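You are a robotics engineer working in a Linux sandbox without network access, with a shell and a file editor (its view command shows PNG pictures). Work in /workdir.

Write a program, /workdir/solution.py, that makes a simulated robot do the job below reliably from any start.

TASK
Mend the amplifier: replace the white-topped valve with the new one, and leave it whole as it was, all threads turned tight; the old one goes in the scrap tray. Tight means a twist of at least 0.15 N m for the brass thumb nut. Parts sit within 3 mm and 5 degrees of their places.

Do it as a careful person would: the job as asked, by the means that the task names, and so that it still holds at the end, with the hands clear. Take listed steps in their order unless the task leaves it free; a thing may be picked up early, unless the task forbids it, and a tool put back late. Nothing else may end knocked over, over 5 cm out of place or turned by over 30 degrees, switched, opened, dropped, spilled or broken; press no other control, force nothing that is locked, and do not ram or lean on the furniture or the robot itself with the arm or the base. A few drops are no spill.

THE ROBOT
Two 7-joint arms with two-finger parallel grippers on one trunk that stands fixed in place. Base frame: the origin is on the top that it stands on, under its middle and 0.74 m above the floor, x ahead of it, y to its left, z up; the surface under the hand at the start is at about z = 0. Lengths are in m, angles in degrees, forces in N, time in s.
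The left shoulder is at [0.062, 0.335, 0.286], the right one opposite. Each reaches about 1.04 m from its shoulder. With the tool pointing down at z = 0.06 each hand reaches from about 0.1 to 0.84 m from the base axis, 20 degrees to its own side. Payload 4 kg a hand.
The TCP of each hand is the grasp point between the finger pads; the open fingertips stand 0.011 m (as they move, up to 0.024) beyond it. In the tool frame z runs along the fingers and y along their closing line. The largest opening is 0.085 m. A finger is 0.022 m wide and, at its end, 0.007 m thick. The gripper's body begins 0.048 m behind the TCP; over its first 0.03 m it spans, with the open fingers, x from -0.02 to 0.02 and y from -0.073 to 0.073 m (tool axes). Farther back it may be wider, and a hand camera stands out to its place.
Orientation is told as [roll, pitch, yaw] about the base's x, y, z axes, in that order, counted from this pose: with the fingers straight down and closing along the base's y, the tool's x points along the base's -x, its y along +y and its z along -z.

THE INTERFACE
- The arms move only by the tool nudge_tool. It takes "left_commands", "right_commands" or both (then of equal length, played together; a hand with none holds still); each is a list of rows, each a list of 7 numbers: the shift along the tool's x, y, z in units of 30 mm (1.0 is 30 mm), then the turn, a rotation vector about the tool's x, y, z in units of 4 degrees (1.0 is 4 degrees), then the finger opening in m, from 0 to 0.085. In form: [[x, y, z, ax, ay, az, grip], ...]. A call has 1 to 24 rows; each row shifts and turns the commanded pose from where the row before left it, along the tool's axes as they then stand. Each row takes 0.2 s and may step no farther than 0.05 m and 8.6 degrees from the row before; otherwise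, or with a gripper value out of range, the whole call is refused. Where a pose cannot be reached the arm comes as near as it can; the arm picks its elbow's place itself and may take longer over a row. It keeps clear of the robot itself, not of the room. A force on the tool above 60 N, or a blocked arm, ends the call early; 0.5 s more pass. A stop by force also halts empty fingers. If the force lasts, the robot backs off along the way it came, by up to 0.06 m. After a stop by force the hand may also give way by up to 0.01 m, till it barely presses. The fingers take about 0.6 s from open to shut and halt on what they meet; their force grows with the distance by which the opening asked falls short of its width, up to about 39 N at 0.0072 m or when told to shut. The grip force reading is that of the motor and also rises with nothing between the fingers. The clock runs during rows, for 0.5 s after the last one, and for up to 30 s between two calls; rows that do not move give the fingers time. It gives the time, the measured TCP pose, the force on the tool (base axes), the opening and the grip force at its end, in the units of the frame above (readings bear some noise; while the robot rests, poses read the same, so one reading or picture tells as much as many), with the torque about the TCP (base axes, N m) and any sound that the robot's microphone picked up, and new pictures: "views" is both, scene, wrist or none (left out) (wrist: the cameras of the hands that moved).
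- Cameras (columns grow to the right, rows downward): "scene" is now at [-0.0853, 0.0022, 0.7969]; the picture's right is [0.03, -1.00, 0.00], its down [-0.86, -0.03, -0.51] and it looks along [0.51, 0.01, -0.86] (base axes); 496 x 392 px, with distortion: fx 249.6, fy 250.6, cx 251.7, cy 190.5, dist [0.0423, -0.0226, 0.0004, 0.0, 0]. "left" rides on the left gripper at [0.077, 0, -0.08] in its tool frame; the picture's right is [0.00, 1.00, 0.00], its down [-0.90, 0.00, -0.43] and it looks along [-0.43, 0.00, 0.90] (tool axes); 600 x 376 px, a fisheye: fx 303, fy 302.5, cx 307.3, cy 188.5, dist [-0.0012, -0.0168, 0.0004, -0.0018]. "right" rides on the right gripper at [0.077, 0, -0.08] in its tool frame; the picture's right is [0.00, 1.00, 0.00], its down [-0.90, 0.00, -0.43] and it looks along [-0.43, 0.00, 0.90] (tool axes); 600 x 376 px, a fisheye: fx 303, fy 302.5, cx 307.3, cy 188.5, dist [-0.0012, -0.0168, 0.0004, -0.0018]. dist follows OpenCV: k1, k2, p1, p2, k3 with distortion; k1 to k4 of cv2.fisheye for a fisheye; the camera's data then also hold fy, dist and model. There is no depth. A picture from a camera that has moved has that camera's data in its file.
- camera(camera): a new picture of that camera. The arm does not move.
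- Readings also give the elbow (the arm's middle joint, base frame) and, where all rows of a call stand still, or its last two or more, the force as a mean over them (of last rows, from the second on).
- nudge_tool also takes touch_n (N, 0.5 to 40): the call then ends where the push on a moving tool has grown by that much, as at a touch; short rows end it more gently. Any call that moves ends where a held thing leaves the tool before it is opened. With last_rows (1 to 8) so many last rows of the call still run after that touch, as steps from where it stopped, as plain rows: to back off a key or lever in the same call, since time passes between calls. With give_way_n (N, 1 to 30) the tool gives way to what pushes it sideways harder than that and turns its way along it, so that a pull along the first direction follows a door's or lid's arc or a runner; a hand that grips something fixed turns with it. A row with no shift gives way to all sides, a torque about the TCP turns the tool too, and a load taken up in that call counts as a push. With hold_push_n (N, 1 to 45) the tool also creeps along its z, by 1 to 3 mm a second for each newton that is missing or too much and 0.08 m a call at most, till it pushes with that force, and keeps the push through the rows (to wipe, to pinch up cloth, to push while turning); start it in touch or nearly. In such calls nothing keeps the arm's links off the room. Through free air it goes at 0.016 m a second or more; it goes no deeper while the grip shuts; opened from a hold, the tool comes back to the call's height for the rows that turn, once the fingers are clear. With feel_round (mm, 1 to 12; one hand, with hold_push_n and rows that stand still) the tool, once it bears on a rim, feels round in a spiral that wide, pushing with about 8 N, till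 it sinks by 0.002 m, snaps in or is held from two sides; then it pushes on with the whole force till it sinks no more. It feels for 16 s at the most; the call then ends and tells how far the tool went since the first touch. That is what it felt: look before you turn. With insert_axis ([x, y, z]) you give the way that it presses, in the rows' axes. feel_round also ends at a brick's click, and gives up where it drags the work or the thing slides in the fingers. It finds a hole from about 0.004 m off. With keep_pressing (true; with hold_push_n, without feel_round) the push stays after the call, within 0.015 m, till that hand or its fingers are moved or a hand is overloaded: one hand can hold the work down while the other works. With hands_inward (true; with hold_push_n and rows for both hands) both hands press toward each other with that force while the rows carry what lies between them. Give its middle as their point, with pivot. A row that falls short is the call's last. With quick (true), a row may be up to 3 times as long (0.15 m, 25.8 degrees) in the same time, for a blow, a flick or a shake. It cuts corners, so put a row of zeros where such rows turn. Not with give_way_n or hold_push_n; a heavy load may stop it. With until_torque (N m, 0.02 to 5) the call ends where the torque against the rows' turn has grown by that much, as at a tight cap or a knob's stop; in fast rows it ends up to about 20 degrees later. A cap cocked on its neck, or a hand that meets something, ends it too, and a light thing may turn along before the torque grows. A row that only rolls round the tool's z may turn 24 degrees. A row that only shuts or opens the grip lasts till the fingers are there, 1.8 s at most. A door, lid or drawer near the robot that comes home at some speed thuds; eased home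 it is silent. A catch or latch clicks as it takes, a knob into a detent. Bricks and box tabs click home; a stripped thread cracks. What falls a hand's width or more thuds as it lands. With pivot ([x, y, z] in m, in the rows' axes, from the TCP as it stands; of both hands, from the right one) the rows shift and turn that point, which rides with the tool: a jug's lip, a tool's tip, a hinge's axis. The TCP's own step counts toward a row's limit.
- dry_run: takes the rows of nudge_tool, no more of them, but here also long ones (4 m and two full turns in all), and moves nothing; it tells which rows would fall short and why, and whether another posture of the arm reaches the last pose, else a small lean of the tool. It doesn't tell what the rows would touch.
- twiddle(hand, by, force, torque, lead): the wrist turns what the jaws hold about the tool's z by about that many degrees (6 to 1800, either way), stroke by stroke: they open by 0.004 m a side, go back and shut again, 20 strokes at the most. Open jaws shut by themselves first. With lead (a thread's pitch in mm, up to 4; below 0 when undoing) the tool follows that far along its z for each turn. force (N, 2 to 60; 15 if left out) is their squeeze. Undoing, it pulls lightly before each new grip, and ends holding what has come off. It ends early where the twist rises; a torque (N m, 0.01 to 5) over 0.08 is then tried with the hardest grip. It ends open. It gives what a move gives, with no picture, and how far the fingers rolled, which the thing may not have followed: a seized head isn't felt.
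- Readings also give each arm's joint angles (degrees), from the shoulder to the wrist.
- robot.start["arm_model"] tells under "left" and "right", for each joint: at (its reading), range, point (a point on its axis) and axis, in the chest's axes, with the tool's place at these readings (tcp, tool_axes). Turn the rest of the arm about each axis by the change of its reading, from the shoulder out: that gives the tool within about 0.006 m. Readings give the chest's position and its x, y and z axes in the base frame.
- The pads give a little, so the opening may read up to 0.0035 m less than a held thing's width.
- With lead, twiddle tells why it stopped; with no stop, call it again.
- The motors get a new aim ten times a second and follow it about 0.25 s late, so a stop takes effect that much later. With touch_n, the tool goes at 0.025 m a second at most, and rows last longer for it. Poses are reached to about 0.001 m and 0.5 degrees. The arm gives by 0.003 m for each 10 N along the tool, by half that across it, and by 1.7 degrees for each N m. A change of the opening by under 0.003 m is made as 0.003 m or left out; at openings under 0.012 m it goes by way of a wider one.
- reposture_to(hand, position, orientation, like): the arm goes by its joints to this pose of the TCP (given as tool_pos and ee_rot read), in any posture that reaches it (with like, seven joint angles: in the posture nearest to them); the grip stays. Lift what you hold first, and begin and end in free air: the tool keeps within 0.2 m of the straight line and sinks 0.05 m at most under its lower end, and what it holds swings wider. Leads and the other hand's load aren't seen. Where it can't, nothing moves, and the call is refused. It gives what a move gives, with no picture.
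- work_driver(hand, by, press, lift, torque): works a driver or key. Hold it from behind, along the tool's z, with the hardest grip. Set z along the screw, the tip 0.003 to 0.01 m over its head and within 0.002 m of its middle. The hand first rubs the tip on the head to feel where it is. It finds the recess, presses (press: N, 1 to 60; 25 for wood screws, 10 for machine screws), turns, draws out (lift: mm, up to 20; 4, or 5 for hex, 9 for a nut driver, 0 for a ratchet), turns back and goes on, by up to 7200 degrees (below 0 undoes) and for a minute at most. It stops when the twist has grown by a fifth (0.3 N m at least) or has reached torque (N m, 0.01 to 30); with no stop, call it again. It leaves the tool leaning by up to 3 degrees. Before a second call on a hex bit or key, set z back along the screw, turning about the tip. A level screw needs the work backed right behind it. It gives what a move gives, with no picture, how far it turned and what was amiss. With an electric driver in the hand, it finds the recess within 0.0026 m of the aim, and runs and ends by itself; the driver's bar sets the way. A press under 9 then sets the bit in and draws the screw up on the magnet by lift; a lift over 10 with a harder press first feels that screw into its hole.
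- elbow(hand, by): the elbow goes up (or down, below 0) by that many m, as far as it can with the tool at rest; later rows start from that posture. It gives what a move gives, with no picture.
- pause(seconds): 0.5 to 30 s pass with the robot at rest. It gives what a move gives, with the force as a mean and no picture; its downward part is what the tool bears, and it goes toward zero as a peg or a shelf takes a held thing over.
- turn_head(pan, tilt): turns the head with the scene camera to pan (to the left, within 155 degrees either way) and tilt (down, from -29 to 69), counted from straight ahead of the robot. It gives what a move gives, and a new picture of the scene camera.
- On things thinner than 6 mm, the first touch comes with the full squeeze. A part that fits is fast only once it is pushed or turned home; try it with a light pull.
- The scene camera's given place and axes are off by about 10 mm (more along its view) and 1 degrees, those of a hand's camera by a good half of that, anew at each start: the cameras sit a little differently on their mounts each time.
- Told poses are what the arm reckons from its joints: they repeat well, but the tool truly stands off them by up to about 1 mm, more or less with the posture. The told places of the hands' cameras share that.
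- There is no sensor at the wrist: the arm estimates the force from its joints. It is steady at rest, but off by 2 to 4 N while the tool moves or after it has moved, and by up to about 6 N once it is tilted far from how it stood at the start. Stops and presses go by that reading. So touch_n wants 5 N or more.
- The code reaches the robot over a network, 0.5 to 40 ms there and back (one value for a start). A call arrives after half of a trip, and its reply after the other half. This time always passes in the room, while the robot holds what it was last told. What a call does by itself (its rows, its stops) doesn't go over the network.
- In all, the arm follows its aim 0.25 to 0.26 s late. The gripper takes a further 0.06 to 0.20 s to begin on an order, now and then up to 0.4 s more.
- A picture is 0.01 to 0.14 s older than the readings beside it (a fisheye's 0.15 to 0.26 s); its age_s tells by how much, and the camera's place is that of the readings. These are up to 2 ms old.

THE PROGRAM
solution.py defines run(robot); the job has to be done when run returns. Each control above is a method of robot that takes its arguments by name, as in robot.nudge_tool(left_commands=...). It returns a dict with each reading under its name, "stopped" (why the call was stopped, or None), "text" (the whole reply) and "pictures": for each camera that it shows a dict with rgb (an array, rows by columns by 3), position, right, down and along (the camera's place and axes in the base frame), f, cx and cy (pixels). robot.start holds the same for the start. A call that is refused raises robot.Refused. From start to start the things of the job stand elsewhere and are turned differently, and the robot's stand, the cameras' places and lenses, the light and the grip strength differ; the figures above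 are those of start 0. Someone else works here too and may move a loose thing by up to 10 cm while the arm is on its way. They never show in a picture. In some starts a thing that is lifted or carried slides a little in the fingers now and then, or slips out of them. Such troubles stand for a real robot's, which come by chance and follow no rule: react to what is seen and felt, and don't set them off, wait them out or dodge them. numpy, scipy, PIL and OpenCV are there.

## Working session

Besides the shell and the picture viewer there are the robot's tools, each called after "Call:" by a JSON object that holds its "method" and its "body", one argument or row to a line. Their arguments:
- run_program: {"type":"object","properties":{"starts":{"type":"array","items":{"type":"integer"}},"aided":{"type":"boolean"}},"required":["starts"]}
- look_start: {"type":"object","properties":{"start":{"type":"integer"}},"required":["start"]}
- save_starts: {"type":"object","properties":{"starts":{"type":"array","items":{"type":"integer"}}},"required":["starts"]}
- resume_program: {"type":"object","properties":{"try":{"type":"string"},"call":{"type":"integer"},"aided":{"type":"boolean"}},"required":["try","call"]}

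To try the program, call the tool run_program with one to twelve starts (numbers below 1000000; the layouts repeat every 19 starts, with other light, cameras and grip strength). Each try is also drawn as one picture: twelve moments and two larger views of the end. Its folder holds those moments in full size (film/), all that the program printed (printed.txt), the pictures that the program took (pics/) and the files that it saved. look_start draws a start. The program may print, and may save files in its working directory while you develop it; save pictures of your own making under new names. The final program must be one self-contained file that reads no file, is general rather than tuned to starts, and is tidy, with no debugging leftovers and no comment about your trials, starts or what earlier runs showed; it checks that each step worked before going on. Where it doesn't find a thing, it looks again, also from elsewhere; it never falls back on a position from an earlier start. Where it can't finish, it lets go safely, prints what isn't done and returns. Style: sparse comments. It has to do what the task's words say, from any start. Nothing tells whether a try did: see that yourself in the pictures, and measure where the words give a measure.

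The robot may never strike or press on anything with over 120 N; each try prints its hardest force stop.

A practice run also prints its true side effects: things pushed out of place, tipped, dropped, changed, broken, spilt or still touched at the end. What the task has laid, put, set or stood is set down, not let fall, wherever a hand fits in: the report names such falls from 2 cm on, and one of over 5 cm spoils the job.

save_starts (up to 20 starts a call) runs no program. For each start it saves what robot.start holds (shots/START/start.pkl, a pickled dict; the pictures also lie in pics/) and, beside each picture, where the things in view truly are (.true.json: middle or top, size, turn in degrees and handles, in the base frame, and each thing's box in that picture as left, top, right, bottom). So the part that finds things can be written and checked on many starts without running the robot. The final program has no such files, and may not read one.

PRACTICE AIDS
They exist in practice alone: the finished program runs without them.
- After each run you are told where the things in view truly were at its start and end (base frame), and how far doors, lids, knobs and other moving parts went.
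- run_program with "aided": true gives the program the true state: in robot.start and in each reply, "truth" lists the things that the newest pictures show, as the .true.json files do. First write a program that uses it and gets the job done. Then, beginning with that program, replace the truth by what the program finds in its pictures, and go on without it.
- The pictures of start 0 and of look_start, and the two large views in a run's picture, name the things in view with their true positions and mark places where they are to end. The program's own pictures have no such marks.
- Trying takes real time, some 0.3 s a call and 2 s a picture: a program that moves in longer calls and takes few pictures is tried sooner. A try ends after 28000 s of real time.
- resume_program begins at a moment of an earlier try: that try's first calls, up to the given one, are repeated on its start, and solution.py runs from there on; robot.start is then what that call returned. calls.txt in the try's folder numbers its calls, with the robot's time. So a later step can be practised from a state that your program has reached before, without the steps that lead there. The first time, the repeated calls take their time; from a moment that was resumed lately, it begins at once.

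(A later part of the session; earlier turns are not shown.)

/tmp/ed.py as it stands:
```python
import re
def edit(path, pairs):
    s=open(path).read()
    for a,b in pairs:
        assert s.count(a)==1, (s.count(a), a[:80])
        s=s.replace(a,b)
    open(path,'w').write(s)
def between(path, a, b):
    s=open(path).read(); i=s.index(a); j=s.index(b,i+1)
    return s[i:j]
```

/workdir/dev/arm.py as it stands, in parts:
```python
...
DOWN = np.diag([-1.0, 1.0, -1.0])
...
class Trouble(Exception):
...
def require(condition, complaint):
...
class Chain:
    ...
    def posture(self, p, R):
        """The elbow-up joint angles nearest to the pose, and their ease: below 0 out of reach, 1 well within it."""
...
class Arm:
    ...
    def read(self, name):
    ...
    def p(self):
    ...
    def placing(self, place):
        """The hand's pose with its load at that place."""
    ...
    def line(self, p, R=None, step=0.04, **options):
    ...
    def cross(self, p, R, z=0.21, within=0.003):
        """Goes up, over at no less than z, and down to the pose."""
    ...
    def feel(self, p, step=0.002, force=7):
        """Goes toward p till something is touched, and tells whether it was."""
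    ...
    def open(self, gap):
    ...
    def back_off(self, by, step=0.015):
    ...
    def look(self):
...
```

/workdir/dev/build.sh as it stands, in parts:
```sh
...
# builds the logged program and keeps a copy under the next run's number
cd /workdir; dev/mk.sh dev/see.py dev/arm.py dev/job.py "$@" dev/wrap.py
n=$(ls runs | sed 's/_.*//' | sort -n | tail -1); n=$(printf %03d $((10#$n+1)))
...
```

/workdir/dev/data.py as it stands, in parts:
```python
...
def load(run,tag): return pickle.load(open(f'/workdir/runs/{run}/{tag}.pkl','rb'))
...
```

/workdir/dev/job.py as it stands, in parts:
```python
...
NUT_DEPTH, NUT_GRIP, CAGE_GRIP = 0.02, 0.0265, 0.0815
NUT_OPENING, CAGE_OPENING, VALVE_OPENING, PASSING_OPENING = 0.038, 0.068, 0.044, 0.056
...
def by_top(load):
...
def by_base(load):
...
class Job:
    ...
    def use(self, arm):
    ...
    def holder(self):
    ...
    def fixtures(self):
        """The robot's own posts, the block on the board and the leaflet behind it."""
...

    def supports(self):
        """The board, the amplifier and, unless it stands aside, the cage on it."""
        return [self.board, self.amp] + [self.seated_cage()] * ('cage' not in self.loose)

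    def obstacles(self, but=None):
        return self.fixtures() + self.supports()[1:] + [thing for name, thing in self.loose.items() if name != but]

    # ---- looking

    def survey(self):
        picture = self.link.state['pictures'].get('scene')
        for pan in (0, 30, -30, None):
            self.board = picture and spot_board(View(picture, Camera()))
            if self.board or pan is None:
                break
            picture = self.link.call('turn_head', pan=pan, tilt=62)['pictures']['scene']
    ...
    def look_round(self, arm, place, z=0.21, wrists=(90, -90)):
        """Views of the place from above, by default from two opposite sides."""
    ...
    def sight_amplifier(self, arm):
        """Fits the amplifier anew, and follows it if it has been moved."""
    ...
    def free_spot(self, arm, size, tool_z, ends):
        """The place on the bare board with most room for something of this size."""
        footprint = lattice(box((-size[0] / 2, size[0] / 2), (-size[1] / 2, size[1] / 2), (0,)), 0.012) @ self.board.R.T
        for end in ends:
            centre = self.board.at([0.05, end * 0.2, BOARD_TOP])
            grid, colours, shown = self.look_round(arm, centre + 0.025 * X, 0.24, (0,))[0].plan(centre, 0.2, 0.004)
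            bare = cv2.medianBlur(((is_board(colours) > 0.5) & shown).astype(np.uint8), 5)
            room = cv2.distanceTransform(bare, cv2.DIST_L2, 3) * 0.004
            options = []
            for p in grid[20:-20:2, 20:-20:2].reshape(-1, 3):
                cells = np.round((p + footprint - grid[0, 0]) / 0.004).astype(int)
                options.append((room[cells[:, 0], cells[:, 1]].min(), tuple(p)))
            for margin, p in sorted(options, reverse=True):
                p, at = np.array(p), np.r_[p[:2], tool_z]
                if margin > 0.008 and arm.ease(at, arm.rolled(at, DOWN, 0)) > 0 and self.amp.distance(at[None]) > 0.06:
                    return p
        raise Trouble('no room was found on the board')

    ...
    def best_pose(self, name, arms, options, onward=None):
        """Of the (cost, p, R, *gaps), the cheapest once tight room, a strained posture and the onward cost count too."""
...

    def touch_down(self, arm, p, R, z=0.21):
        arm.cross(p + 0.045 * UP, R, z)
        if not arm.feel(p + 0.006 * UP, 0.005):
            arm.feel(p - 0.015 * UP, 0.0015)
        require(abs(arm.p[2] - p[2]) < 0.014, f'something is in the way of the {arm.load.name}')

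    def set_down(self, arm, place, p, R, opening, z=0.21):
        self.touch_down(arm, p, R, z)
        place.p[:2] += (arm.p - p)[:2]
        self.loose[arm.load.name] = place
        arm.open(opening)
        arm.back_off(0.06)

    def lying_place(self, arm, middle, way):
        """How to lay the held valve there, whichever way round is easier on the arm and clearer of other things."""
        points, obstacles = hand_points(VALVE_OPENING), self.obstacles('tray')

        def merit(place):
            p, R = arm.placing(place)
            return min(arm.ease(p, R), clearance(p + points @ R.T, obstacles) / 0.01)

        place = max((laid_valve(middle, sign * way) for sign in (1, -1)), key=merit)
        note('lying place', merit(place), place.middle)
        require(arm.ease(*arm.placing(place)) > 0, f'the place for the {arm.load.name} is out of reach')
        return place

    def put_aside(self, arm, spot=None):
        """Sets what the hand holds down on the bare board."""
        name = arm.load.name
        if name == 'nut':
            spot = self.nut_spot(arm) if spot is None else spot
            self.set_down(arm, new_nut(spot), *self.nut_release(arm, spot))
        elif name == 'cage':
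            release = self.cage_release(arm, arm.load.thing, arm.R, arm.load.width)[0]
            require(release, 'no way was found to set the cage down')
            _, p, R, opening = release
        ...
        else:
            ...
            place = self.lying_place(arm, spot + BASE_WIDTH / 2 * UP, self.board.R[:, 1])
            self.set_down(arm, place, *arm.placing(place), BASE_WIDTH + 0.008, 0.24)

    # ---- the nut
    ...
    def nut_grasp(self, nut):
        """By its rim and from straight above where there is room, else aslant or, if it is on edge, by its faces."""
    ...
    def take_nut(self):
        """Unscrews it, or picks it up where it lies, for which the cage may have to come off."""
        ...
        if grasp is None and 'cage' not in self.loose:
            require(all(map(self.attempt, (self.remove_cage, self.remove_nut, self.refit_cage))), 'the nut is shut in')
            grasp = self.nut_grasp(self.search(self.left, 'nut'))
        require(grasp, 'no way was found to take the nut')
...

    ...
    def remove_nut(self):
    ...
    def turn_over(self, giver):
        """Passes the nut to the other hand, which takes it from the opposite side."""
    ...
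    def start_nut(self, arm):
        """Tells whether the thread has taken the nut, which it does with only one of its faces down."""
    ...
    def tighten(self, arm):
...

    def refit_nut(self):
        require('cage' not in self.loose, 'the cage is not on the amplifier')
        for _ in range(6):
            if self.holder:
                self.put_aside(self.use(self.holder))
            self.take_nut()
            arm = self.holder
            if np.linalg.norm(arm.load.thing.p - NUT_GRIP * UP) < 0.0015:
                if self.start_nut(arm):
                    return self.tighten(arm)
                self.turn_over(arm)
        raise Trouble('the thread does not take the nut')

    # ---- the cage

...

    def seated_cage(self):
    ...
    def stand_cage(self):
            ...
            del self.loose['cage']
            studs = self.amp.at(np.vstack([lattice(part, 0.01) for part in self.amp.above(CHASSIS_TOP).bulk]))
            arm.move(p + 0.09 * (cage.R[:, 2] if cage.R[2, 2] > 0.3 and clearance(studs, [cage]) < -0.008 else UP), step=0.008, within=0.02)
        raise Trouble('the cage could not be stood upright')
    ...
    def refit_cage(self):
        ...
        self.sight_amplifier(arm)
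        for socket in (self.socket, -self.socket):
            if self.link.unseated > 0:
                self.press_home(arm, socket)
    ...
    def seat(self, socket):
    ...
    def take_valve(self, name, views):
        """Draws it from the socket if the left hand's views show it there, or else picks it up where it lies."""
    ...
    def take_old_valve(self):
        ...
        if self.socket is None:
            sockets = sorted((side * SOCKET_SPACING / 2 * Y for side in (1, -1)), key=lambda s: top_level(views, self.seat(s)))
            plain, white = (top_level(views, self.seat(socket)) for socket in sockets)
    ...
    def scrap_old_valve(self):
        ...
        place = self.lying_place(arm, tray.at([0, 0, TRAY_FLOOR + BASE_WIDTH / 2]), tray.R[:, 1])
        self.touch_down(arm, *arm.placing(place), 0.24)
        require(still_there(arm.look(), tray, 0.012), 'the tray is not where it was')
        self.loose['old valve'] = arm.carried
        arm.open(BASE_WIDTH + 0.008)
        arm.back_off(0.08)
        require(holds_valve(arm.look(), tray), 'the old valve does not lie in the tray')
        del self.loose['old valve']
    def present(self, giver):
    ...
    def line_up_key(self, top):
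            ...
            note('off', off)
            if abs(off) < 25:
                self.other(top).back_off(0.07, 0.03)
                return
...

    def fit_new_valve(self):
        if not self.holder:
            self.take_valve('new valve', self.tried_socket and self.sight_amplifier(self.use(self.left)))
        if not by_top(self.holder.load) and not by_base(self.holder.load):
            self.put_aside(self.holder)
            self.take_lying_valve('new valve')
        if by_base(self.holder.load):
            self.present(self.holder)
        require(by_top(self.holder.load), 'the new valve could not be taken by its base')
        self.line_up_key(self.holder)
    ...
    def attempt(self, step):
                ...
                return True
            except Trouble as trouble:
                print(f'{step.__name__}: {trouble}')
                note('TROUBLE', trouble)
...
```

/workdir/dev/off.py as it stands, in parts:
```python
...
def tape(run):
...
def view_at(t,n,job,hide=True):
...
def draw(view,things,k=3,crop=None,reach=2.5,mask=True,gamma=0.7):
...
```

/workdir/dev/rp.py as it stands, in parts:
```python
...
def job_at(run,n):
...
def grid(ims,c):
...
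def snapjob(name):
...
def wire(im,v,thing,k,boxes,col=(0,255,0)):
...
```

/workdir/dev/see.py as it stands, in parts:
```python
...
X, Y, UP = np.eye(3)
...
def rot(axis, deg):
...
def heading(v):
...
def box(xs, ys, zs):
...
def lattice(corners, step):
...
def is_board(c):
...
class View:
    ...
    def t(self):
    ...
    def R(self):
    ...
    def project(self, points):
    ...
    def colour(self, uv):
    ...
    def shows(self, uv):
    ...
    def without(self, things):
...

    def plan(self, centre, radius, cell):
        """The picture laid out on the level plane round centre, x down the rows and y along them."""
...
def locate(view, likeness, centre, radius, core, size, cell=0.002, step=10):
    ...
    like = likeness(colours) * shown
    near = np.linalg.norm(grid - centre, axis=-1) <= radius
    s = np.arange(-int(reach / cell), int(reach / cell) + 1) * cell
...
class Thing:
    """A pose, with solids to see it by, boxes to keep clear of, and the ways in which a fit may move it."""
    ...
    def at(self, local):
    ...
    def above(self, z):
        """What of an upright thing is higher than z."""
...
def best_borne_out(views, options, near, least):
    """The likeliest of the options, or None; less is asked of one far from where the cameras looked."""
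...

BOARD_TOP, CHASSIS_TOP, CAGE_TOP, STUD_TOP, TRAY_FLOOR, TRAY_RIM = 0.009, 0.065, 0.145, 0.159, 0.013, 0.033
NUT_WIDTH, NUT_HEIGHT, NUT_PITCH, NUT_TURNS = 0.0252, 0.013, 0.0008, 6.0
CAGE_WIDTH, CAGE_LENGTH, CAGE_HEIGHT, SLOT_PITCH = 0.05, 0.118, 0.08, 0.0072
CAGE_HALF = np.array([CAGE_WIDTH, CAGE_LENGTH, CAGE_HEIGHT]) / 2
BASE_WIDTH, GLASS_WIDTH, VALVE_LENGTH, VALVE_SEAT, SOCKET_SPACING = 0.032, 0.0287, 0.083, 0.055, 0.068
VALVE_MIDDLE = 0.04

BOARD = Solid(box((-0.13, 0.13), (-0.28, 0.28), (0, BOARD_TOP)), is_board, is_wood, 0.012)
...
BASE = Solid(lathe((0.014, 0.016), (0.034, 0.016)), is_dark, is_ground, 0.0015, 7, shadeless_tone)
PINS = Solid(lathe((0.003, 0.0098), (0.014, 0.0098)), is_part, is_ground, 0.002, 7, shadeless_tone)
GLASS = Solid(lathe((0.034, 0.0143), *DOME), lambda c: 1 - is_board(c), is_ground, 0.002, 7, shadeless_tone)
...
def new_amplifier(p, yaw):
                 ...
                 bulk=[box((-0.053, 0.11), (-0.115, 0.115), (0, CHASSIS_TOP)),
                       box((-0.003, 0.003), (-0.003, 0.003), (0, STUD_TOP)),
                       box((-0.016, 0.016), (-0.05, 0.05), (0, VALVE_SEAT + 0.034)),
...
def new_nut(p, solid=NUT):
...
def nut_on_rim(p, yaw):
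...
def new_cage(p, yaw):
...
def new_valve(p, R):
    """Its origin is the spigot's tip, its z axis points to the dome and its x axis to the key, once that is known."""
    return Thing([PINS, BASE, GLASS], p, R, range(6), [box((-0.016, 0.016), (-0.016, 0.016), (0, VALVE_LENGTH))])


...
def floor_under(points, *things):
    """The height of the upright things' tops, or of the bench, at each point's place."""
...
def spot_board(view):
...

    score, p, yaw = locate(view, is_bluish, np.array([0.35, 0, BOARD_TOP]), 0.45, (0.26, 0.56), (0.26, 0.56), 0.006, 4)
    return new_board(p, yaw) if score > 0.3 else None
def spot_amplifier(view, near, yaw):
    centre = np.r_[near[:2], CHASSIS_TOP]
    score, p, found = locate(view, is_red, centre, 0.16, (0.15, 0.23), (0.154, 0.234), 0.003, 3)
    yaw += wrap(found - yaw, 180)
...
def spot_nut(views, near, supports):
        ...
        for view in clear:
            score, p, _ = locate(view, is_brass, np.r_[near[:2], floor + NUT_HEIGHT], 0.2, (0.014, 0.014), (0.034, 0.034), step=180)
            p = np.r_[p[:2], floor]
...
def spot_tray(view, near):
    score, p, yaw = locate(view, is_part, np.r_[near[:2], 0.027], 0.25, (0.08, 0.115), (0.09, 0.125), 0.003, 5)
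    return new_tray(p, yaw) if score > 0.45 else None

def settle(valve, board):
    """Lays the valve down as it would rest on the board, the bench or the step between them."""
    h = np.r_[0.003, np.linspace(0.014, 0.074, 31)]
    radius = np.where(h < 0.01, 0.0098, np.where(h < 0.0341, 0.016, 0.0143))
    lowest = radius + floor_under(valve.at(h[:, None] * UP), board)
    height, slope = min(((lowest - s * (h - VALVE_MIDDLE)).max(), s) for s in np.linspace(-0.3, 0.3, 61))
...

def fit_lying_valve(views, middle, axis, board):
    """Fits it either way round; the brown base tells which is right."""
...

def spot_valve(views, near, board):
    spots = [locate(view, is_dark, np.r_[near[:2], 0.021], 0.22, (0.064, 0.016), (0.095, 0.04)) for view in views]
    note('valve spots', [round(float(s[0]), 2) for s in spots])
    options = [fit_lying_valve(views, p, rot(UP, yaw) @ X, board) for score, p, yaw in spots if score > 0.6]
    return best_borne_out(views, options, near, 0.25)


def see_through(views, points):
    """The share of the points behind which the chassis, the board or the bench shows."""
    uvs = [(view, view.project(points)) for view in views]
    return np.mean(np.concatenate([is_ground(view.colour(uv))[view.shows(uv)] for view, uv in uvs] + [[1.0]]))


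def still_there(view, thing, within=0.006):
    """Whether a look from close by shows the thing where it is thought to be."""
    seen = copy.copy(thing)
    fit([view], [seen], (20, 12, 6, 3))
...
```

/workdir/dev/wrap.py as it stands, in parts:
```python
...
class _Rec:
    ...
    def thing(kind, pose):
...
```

```bash
cd /workdir && python - <<'EOF'
exec(open('/tmp/ed.py').read())
J='dev/job.py'
edit(J,[
("""            grid, colours, shown = self.look_round(arm, centre + 0.025 * X, 0.24, (0,))[0].plan(centre, 0.2, 0.004)
            bare = cv2.medianBlur(((is_board(colours) > 0.5) & shown).astype(np.uint8), 5)
            room = cv2.distanceTransform(bare, cv2.DIST_L2, 3) * 0.004
""","""            views = self.look_round(arm, centre + 0.025 * X, 0.24, (120, 0, -120) if arm.load else (0,))
            (grid, *_), colours, shown = zip(*(view.plan(centre, 0.2, 0.004) for view in views))
            bare = np.any((is_board(np.array(colours)) > 0.5) & shown, 0)
            room = cv2.distanceTransform(cv2.medianBlur(bare.astype(np.uint8), 5), cv2.DIST_L2, 3) * 0.004
"""),
(between(J,"    def touch_down(","    def lying_place("),'''    def touch_down(self, arm, p, R, z=0.21):
        """Lowers the load till it bears, and tells whether that is with the hand at p."""
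        arm.cross(p + 0.08 * UP, R, z)
        if not arm.feel(p + 0.006 * UP, 0.005):
            arm.feel(p - 0.015 * UP, 0.0015)
        return abs(arm.p[2] - p[2]) < 0.014

    def let_lie(self, arm, opening):
        self.loose[arm.load.name] = arm.carried
        arm.open(opening)
        arm.back_off(0.06)

    def set_down(self, arm, place, p, R, opening, z=0.21):
        name = arm.load.name
        require(self.touch_down(arm, p, R, z), f'something is in the way of the {name}')
        place.p[:2] += (arm.p - p)[:2]
        self.let_lie(arm, opening)
        self.loose[name] = place

'''),
("""            self.set_down(arm, place, *arm.placing(place), BASE_WIDTH + 0.008, 0.24)
""","""            p, R = arm.placing(place)
            if not self.touch_down(arm, p, R, 0.25):
                # It has swung down in the fingers, and folds back up when its end is dragged on the board.
                toward_grip = np.sign((p - place.middle) @ place.R[:, 2]) * place.R[:, 2]
                arm.line(arm.aim_p + 0.04 * toward_grip, step=0.002, hold_push_n=8)
            self.let_lie(arm, BASE_WIDTH + 0.008)
"""),
("""        self.touch_down(arm, *arm.placing(place), 0.24)
        require(still_there(arm.look(), tray, 0.012), 'the tray is not where it was')
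        self.loose['old valve'] = arm.carried
        arm.open(BASE_WIDTH + 0.008)
        arm.back_off(0.08)
""","""        require(self.touch_down(arm, *arm.placing(place), 0.24), 'something is in the way of the old valve')
        require(still_there(arm.look(), tray, 0.012), 'the tray is not where it was')
        self.let_lie(arm, BASE_WIDTH + 0.008)
        arm.back_off(0.02)
"""),
("""            require(all(map(self.attempt, (self.remove_cage, self.remove_nut, self.refit_cage))), 'the nut is shut in')
""","""            require(self.attempt(self.remove_cage), 'the nut is shut in')
"""),
(between(J,"    def refit_nut(","    # ---- the cage"),'''    def refit_nut(self):
        for _ in range(6):
            if self.holder or 'cage' in self.loose:
                self.remove_nut()
            require('cage' not in self.loose or self.attempt(self.refit_cage), 'the cage is not on the amplifier')
            self.take_nut()
            arm = self.holder
            if 'cage' not in self.loose and np.linalg.norm(arm.load.thing.p - NUT_GRIP * UP) < 0.0015:
                if self.start_nut(arm):
                    return self.tighten(arm)
                self.turn_over(arm)
        raise Trouble('the thread does not take the nut')

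'''),
("        for socket in (self.socket, -self.socket):\n","        for socket in SOCKETS:\n"),
("sockets = sorted((side * SOCKET_SPACING / 2 * Y for side in (1, -1)), key=","sockets = sorted(SOCKETS, key="),
("            if abs(off) < 25:\n","            if abs(off) < 25 and top.load.thing.R[2, 2] < -0.99:\n"),
(between(J,"    def fit_new_valve(","        require(by_top(self.holder.load), 'the new"),'''    def fit_new_valve(self):
        for _ in range(2):
            if self.holder and not by_top(self.holder.load):
                self.put_aside(self.holder)
            if not self.holder:
                self.take_valve('new valve', self.tried_socket and self.sight_amplifier(self.use(self.left)))
            if by_base(self.holder.load):
                self.present(self.holder)
'''),
("            except Trouble as trouble:\n                print(f'{step","            except (Trouble, ValueError, cv2.error) as trouble:\n                print(f'{step"),
])
edit('dev/see.py',[("BASE_WIDTH, GLASS_WIDTH, VALVE_LENGTH, VALVE_SEAT, SOCKET_SPACING = 0.032, 0.0287, 0.083, 0.055, 0.068\nVALVE_MIDDLE = 0.04\n",
"BASE_WIDTH, GLASS_WIDTH, VALVE_LENGTH, VALVE_MIDDLE, VALVE_SEAT = 0.032, 0.0287, 0.083, 0.04, 0.055\nSOCKETS = -0.034 * Y, 0.034 * Y\n")])
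EOF
grep -n SOCKET_SPACING dev/*.py | head; cat > dev/t53.py <<'EOF'
exec(open('/workdir/dev/rp.py').read())
j=job_at('091_start142',123)
print(j.loose.keys())
import time
for cage in (0,1):
    if cage: j.loose['cage']=new_cage([0.326,0.189,0.009],0)
    for dx,dy,yaw in [(0.0347,-0.0866,102.3),(0.036,-0.087,103),(0.036,-0.087,60),(0.036,-0.087,0),(0.034,-0.03,0),(0.034,-0.03,90),(0.034,0.01,0),(0.034,0.01,90),(0.034,0.01,45),(0.034,0.06,0),(0.034,0.06,90),(0.034,0.06,45)]:
        nut=nut_on_rim(j.amp.at([dx,dy,CHASSIS_TOP]),yaw); j.loose['nut']=nut; t0=time.time()
        g=j.nut_grasp(nut); print(cage,dx,dy,yaw,g and (g[0].side,g[2][:,2].round(2),g[3]),round(time.time()-t0,1))
EOF
python dev/t53.py
```

```text
dev/job_nominal.py:362:                  for y in (-SOCKET_SPACING / 2, SOCKET_SPACING / 2)}
dict_keys(['tray', 'new valve', 'nut'])
0 0.0347 -0.0866 102.3 None 1.6
0 0.036 -0.087 103 None 1.7
0 0.036 -0.087 60 ('left', array([ 0.,  0., -1.]), 0.013) 1.3
0 0.036 -0.087 0 None 1.6
0 0.034 -0.03 0 None 1.6
0 0.034 -0.03 90 None 1.7
0 0.034 0.01 0 None 1.7
0 0.034 0.01 90 None 1.7
0 0.034 0.01 45 None 1.6
0 0.034 0.06 0 None 1.7
0 0.034 0.06 90 None 1.7
0 0.034 0.06 45 None 1.7
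1 0.0347 -0.0866 102.3 ('left', array([ 0.,  0., -1.]), 0.013) 1.8
1 0.036 -0.087 103 ('left', array([ 0.,  0., -1.]), 0.013) 1.8
1 0.036 -0.087 60 ('left', array([ 0.,  0., -1.]), 0.013) 1.1
1 0.036 -0.087 0 ('left', array([ 0.,  0., -1.]), 0.0252) 0.2
1 0.034 -0.03 0 ('left', array([-0.21,  0.  , -0.98]), 0.0252) 1.4
1 0.034 -0.03 90 ('left', array([-0.21,  0.  , -0.98]), 0.013) 1.8
1 0.034 0.01 0 None 1.8
1 0.034 0.01 90 None 1.8
1 0.034 0.01 45 None 1.8
1 0.034 0.06 0 None 1.7
1 0.034 0.06 90 None 1.8
1 0.034 0.06 45 None 1.9
```

```bash
cd /workdir && cat > dev/t53.py <<'EOF'
exec(open('/workdir/dev/rp.py').read())
j=job_at('091_start142',123)
import time
def nut_grasp(self, nut, skews, shys):
        flat, options = nut.R[2, 2] > 0.7, []
        for yaw, skew in itertools.product(range(0, 360, 15 if flat else 90), (0,) if flat else skews):
            width, straight = NUT_HEIGHT if yaw % 180 and not flat else NUT_WIDTH, rot(UP, heading(nut.R[:, 2]) + yaw + skew) @ DOWN
            base = 3 * (width == NUT_HEIGHT) + abs(skew)/10 + abs(self.left.chain.posture(nut.middle + NUT_DEPTH * UP, straight)[0][6]) / 300
            for pitch, shift, shy in itertools.product(range(-36, 37, 12), np.linspace(-0.006, 0.006, 7), shys if width == NUT_HEIGHT else (0,0.003)):
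                R = straight @ rot(Y, pitch)
                cost = base + abs(pitch) / 15 + 200 * abs(shift) + 400 * shy
                options.append((cost, nut.middle + R @ [shift, 0, -NUT_DEPTH - shy], R, width, width + NUT_OPENING - NUT_WIDTH))
        return self.best_pose('nut', self.link.arms, options)
j.loose['cage']=new_cage([0.326,0.189,0.009],0)
for dy in (-0.06,-0.03,-0.01,0.01,0.035,0.06,0.085):
    row=[]
    for yaw in (0,30,60,90,120,150):
        nut=nut_on_rim(j.amp.at([0.034,dy,CHASSIS_TOP]),yaw); j.loose['nut']=nut
        row.append('%5.1f/%5.1f'%(nut_grasp(j,nut,(0,),(0,0.006,0.011))[1],nut_grasp(j,nut,(-30,-15,0,15,30),(0,0.006,0.011))[1]))
    nut=new_nut(j.amp.at([0.034,dy,CHASSIS_TOP]))
    print(dy,*row,' flat %.1f'%nut_grasp(j,nut,0,0)[1],flush=True)
EOF
time python dev/t53.py
```

```text
-0.06   5.6/  5.6   inf/  8.6   inf/ 11.6   8.6/  8.6   inf/ 11.6  13.8/  8.6  flat 6.8
-0.03   6.3/  6.3   inf/  9.3   inf/ 12.8   9.8/  9.8   inf/ 12.8   inf/  9.3  flat inf
-0.01   inf/  inf   inf/  inf   inf/  inf   inf/  inf   inf/  inf   inf/  inf  flat inf
0.01   inf/  inf   inf/  inf   inf/  inf   inf/  inf   inf/  inf   inf/  inf  flat inf
0.035   inf/  inf   inf/  inf   inf/  inf   inf/  inf   inf/  inf   inf/  inf  flat inf
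0.06   inf/  inf   inf/  inf   inf/  inf   inf/  inf   inf/  inf   inf/  inf  flat inf
0.085   inf/ 11.1   inf/ 13.8  10.8/ 10.8  11.2/ 11.2   inf/ 11.1   8.1/  8.1  flat inf
real	9m39.249s
user	9m39.198s
sys	0m0.128s
```

```bash
cd /workdir && cat > dev/t54.py <<'EOF'
exec(open('/workdir/dev/rp.py').read())
j=snapjob('075_start127_224'); t=tape('087_start127')
ns=[n for n in range(1,len(t)) if t[n][0]=='camera' and t[n][1]['camera']!='scene']
boxes=[box((0.055, 0.089), (0.024, 0.096), (0.065, 0.124)), box((0.047,0.097),(0.034,0.086),(0.07,0.115)),
       box((0.057, 0.087), (-0.059, -0.003), (0.065, 0.11)), box((0.047,0.097),(-0.051,-0.011),(0.07,0.103)),
       box((0.06, 0.082), (-0.101, -0.079), (0.065, 0.114)), box((-0.021,0.021),(-0.055,0.055),(0.065,0.069))]
ims=[]
for n in (ns[0],ns[2],ns[3],ns[5]):
    v=view_at(t,n,j); k=4
    im=draw(v,[],k,mask=False,gamma=0.55); wire(im,v,j.amp,k,boxes)
    x,y=((v.project(j.amp.at([0.055,0,0.1]))+0.5)*k).astype(int)
    im=cv2.copyMakeBorder(im,500,500,500,500,0)[y+500-400:y+500+400,x+500-480:x+500+480]; ims.append(im)
grid(ims,2)
EOF
python dev/t54.py
```

```text
(no output)
```

View /workdir/v/a.png

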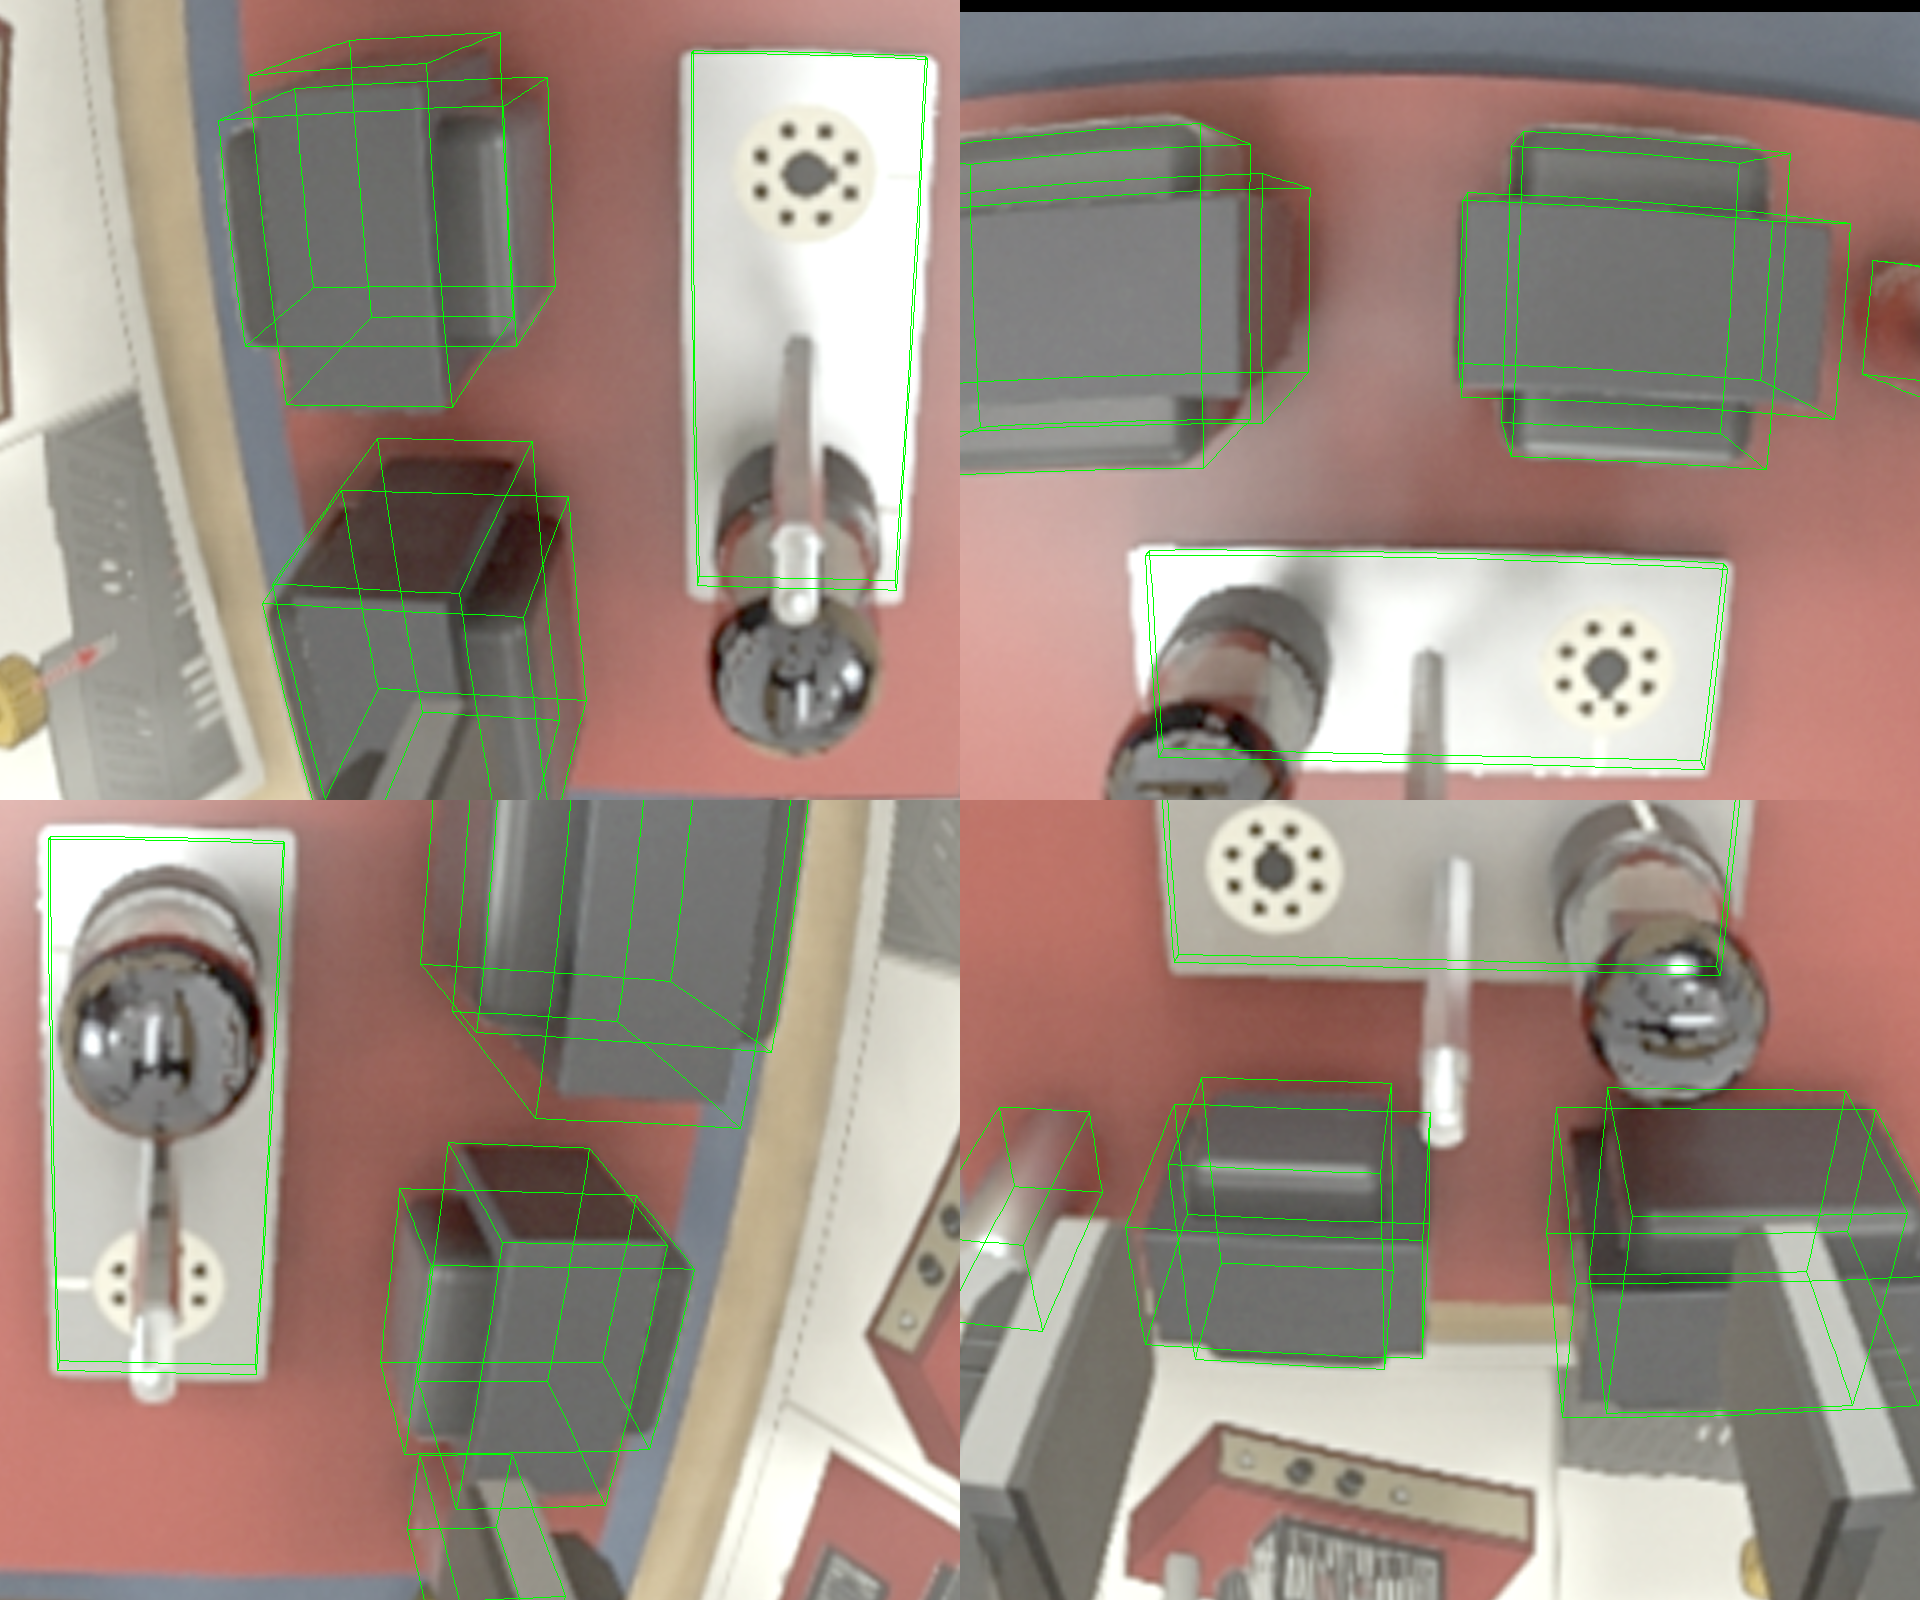

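```bash
cd /workdir && cp dev/see.py dev/hist/see_091.py && cp dev/job.py dev/hist/job_091b.py && python - <<'EOF'
exec(open('/tmp/ed.py').read())
S='dev/see.py'; J='dev/job.py'
edit(S,[
(between(S,"    def plan(self","    near = np.linalg.norm(grid - centre"),'''
def plan(views, likeness, centre, radius, cell):
    """Points of the level plane round centre, how like this the views show each, and whether any shows it."""
    s = np.arange(-radius, radius + cell / 2, cell)
    grid = centre + np.stack(np.meshgrid(s, s, [0.0], indexing='ij'), -1)[:, :, 0]
    uvs = [(view, view.project(grid)) for view in views]
    shown = sum(view.shows(uv) for view, uv in uvs)
    like = sum(likeness(view.colour(uv)) * view.shows(uv) for view, uv in uvs) / np.maximum(shown, 1)
    return grid, like.astype(np.float32), (shown > 0).astype(np.float32)


def locate(views, likeness, centre, radius, core, size, cell=0.002, step=10):
    """The best place and yaw for an oblong that is like this over its core and unlike it beyond its size."""
    reach = np.hypot(*size) / 2 + 0.012
    grid, like, shown = plan(views, likeness, centre, radius + reach, cell)
'''),
("locate(view, is_bluish","locate([view], is_bluish"),("locate(view, is_red","locate([view], is_red"),
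("locate(view, is_brass","locate([view], is_brass"),("locate(view, is_part","locate([view], is_part"),
(between(S,"                       box((-0.003, 0.003), (-0.003, 0.003), (0, STUD_TOP)),","                       box((0.06, 0.082)"),
'''                       box((-0.022, 0.022), (-0.057, 0.057), (0, PLATE_TOP)),
                       box((-0.003, 0.003), (-0.003, 0.003), (0, STUD_TOP)),
                       box((0.056, 0.088), (0.027, 0.093), (0, 0.124)),
                       box((0.047, 0.097), (0.036, 0.084), (0, 0.115)),
                       box((0.057, 0.087), (-0.057, -0.003), (0, 0.11)),
                       box((0.047, 0.097), (-0.05, -0.01), (0, 0.103)),
'''),
("BOARD_TOP, CHASSIS_TOP, CAGE_TOP, STUD_TOP, TRAY_FLOOR, TRAY_RIM = 0.009, 0.065, 0.145, 0.159, 0.013, 0.033\n",
 "BOARD_TOP, CHASSIS_TOP, PLATE_TOP, CAGE_TOP, STUD_TOP = 0.009, 0.065, 0.069, 0.145, 0.159\nTRAY_FLOOR, TRAY_RIM = 0.013, 0.033\n"),
("    return Thing([PINS, BASE, GLASS], p, R, range(6), [box((-0.016, 0.016), (-0.016, 0.016), (0, VALVE_LENGTH))])\n",
 "    return Thing([PINS, BASE, GLASS], p, R, range(6), [box((-0.0143, 0.0143), (-0.0143, 0.0143), (0, VALVE_LENGTH)),\n                                                       box((-0.016, 0.016), (-0.016, 0.016), (0.014, 0.034))])\n"),
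('''def settle(valve, board):
    """Lays the valve down as it would rest on the board, the bench or the step between them."""''','''def settle(valve, ground):
    """Lays the valve down as it would rest on the ground, the bench or a step between them."""'''),
("floor_under(valve.at(h[:, None] * UP), board)","floor_under(valve.at(h[:, None] * UP), ground)"),
("def fit_lying_valve(views, middle, axis, board):","def fit_lying_valve(views, middle, axis, ground):"),
("            settle(valve, board)","            settle(valve, ground)"),
(between(S,"def spot_valve(","def see_through("),'''def spot_valve(views, near, board):
    spots = [locate([view], is_dark, np.r_[near[:2], 0.021], 0.22, (0.064, 0.016), (0.095, 0.04)) for view in views]
    note('valve spots', [round(float(s[0]), 2) for s in spots])
    options = [fit_lying_valve(views, p, rot(UP, yaw) @ X, board) for score, p, yaw in spots if score > 0.6]
    return best_borne_out(views, options, near, 0.25)


def spot_valve_on_chassis(views, near, amp):
    deck = Thing([], amp.p, amp.R, bulk=amp.bulk[:2])
    score, p, yaw = locate(views, is_dark, amp.at([0.02, 0, CHASSIS_TOP + 0.016]), 0.12, (0.064, 0.016), (0.095, 0.04))
    note('on chassis', score, p - amp.p, yaw)
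    found = score > 0.3 and floor_under(p[None], deck) > 0
    return best_borne_out(views, [fit_lying_valve(views, p, rot(UP, yaw) @ X, deck)] if found else [], near, 0.1)


'''),
])
edit(J,[
(between(J,"    def supports(self):","    # ---- looking"),'''    def supports(self, but=''):
        """The board, the amplifier, its valves and, unless it stands aside, the cage on it."""
        valves = [self.seat(socket) for socket in SOCKETS if 'valve' not in but or socket is not self.socket]
        return [self.board, self.amp] + valves + [self.seated_cage()] * ('cage' not in self.loose)

    def obstacles(self, but=''):
        return self.fixtures() + self.supports(but)[1:] + [thing for name, thing in self.loose.items() if name != but]

'''),
(between(J,"            (grid, *_), colours, shown","            options = []\n            for p in grid"),'''            grid, bare, _ = plan(views, is_board, centre, 0.2, 0.004)
            room = cv2.distanceTransform(cv2.medianBlur((bare > 0.4).astype(np.uint8), 5), cv2.DIST_L2, 3) * 0.004
'''),
("            studs = self.amp.at(np.vstack([lattice(part, 0.01) for part in self.amp.above(CHASSIS_TOP).bulk]))\n",
 "            studs = np.vstack([thing.at(lattice(part, 0.01)) for thing in self.supports()[1:4] for part in thing.above(PLATE_TOP).bulk])\n"),
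])
EOF
cat > dev/t55.py <<'EOF'
exec(open('/workdir/dev/rp.py').read())
note=print
ims=[]
for run,snap,name in [(f'08{i}_start127','075_start127_224','new valve') for i in range(3,8)]+[(r+'_start124','075_start124_164','old valve') for r in ('088','089','090')]:
    j=snapjob(snap); j.socket=SOCKETS[0]; t=tape(run)
    ns=[n for n in range(1,len(t)) if t[n][0]=='camera' and t[n][1]['camera']!='scene']
    vs=[view_at(t,n,j) for n in ns]; vs=[vs[i] for i in (0,2,3,5)]
    masked=[v.without([th.above(PLATE_TOP) for th in j.obstacles(name) if th.above(PLATE_TOP).bulk]) for v in vs]
    print(run,[l for l in open(f'/workdir/runs/{run}/printed.txt').read().split('\n') if l.startswith(('valve','white'))])
    valve=spot_valve_on_chassis(masked,j.amp.p,j.amp)
    if valve:
        print('   ->',valve.middle-j.amp.p,heading(valve.R[:,2]))
        ims+= [draw(v,[valve],2,(valve.middle,90)) for v in masked]
grid(ims,4)
EOF
time python dev/t55.py
```

```text
083_start127 ['valve [-0.     0.034  0.097] -90.0 0', 'valve [ 0.008 -0.016  0.084] 104.0 92', 'white-topped valve [-0.037  0.206  0.028] 16.0 93']
on chassis 0.81321883 [ 0.0045 -0.0195  0.081 ] 30
best [   0.2795   -0.1265    0.0847 -152.6769] [0.29]
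   -> [ 0.0084 -0.0161  0.0847] -152.67694543203183
084_start127 ['valve [-0.     0.034  0.097] -90.0 0', 'valve [0.033 0.022 0.08 ] 179.0 92', 'white-topped valve [-0.037  0.206  0.028] 16.0 93']
on chassis 0.8452619 [0.0365 0.0265 0.081 ] 80
best [ 0.305  -0.0869  0.0807 91.7667] [0.26]
   -> [0.0339 0.0235 0.0807] 91.76669210565248
085_start127 ['valve [-0.     0.034  0.097] -90.0 0', 'valve [ 0.015 -0.067  0.08 ] 84.0 92', 'white-topped valve [-0.037  0.206  0.028] 16.0 93']
on chassis 0.86593944 [ 0.0205 -0.0675  0.081 ] 0
best [  0.2869  -0.1764   0.0807 177.0129] [0.41]
   -> [ 0.0158 -0.066   0.0807] 177.01285258282732
086_start127 ['valve [-0.     0.034  0.097] -90.0 0', 'valve [0.032 0.027 0.08 ] -179.0 92', 'white-topped valve [-0.037  0.206  0.028] 16.0 93']
on chassis 0.852383 [0.0365 0.0325 0.081 ] 80
best [ 0.3042 -0.0825  0.0807 93.1609] [0.27]
   -> [0.0331 0.0279 0.0807] 93.16093978110004
087_start127 ['valve [-0.     0.034  0.097] -90.0 0', 'valve [-0.051  0.175  0.051] 117.0 77', 'white-topped valve [-0.033  0.214  0.028] 20.0 93']
on chassis 0.17074785 [0.0885 0.0985 0.081 ] -90
best None []
088_start124 ['valve [0.    0.033 0.097] -90.0 0', 'valve [-0.098 -0.269  0.024] 177.0 95', 'white-topped valve [ 0.032 -0.006  0.082] 145.0 96']
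on chassis 0.7515388 [ 0.0305 -0.0095  0.081 ] 70
best [ 0.3005  0.0365  0.0826 74.1412] [0.18]
   -> [ 0.0296 -0.0043  0.0826] 74.14118263561012
089_start124 ['valve [0.    0.033 0.097] -90.0 0', 'valve [-0.098 -0.269  0.024] 177.0 95', 'white-topped valve [ 0.032 -0.007  0.082] -12.0 96']
on chassis 0.76961744 [ 0.0305 -0.0135  0.081 ] 80
best [ 0.3005  0.0362  0.0831 66.5302] [0.19]
   -> [ 0.0296 -0.0047  0.0831] 66.53017136033763
090_start124 ['valve [0.    0.033 0.097] -90.0 0', 'valve [-0.098 -0.269  0.024] 177.0 95', 'white-topped valve [-0.136 -0.107  0.015] -171.0 93']
on chassis 0.2669255 [ 0.0085 -0.0055  0.081 ] 80
best None []
real	0m3.656s
user	0m3.402s
sys	0m0.422s
```

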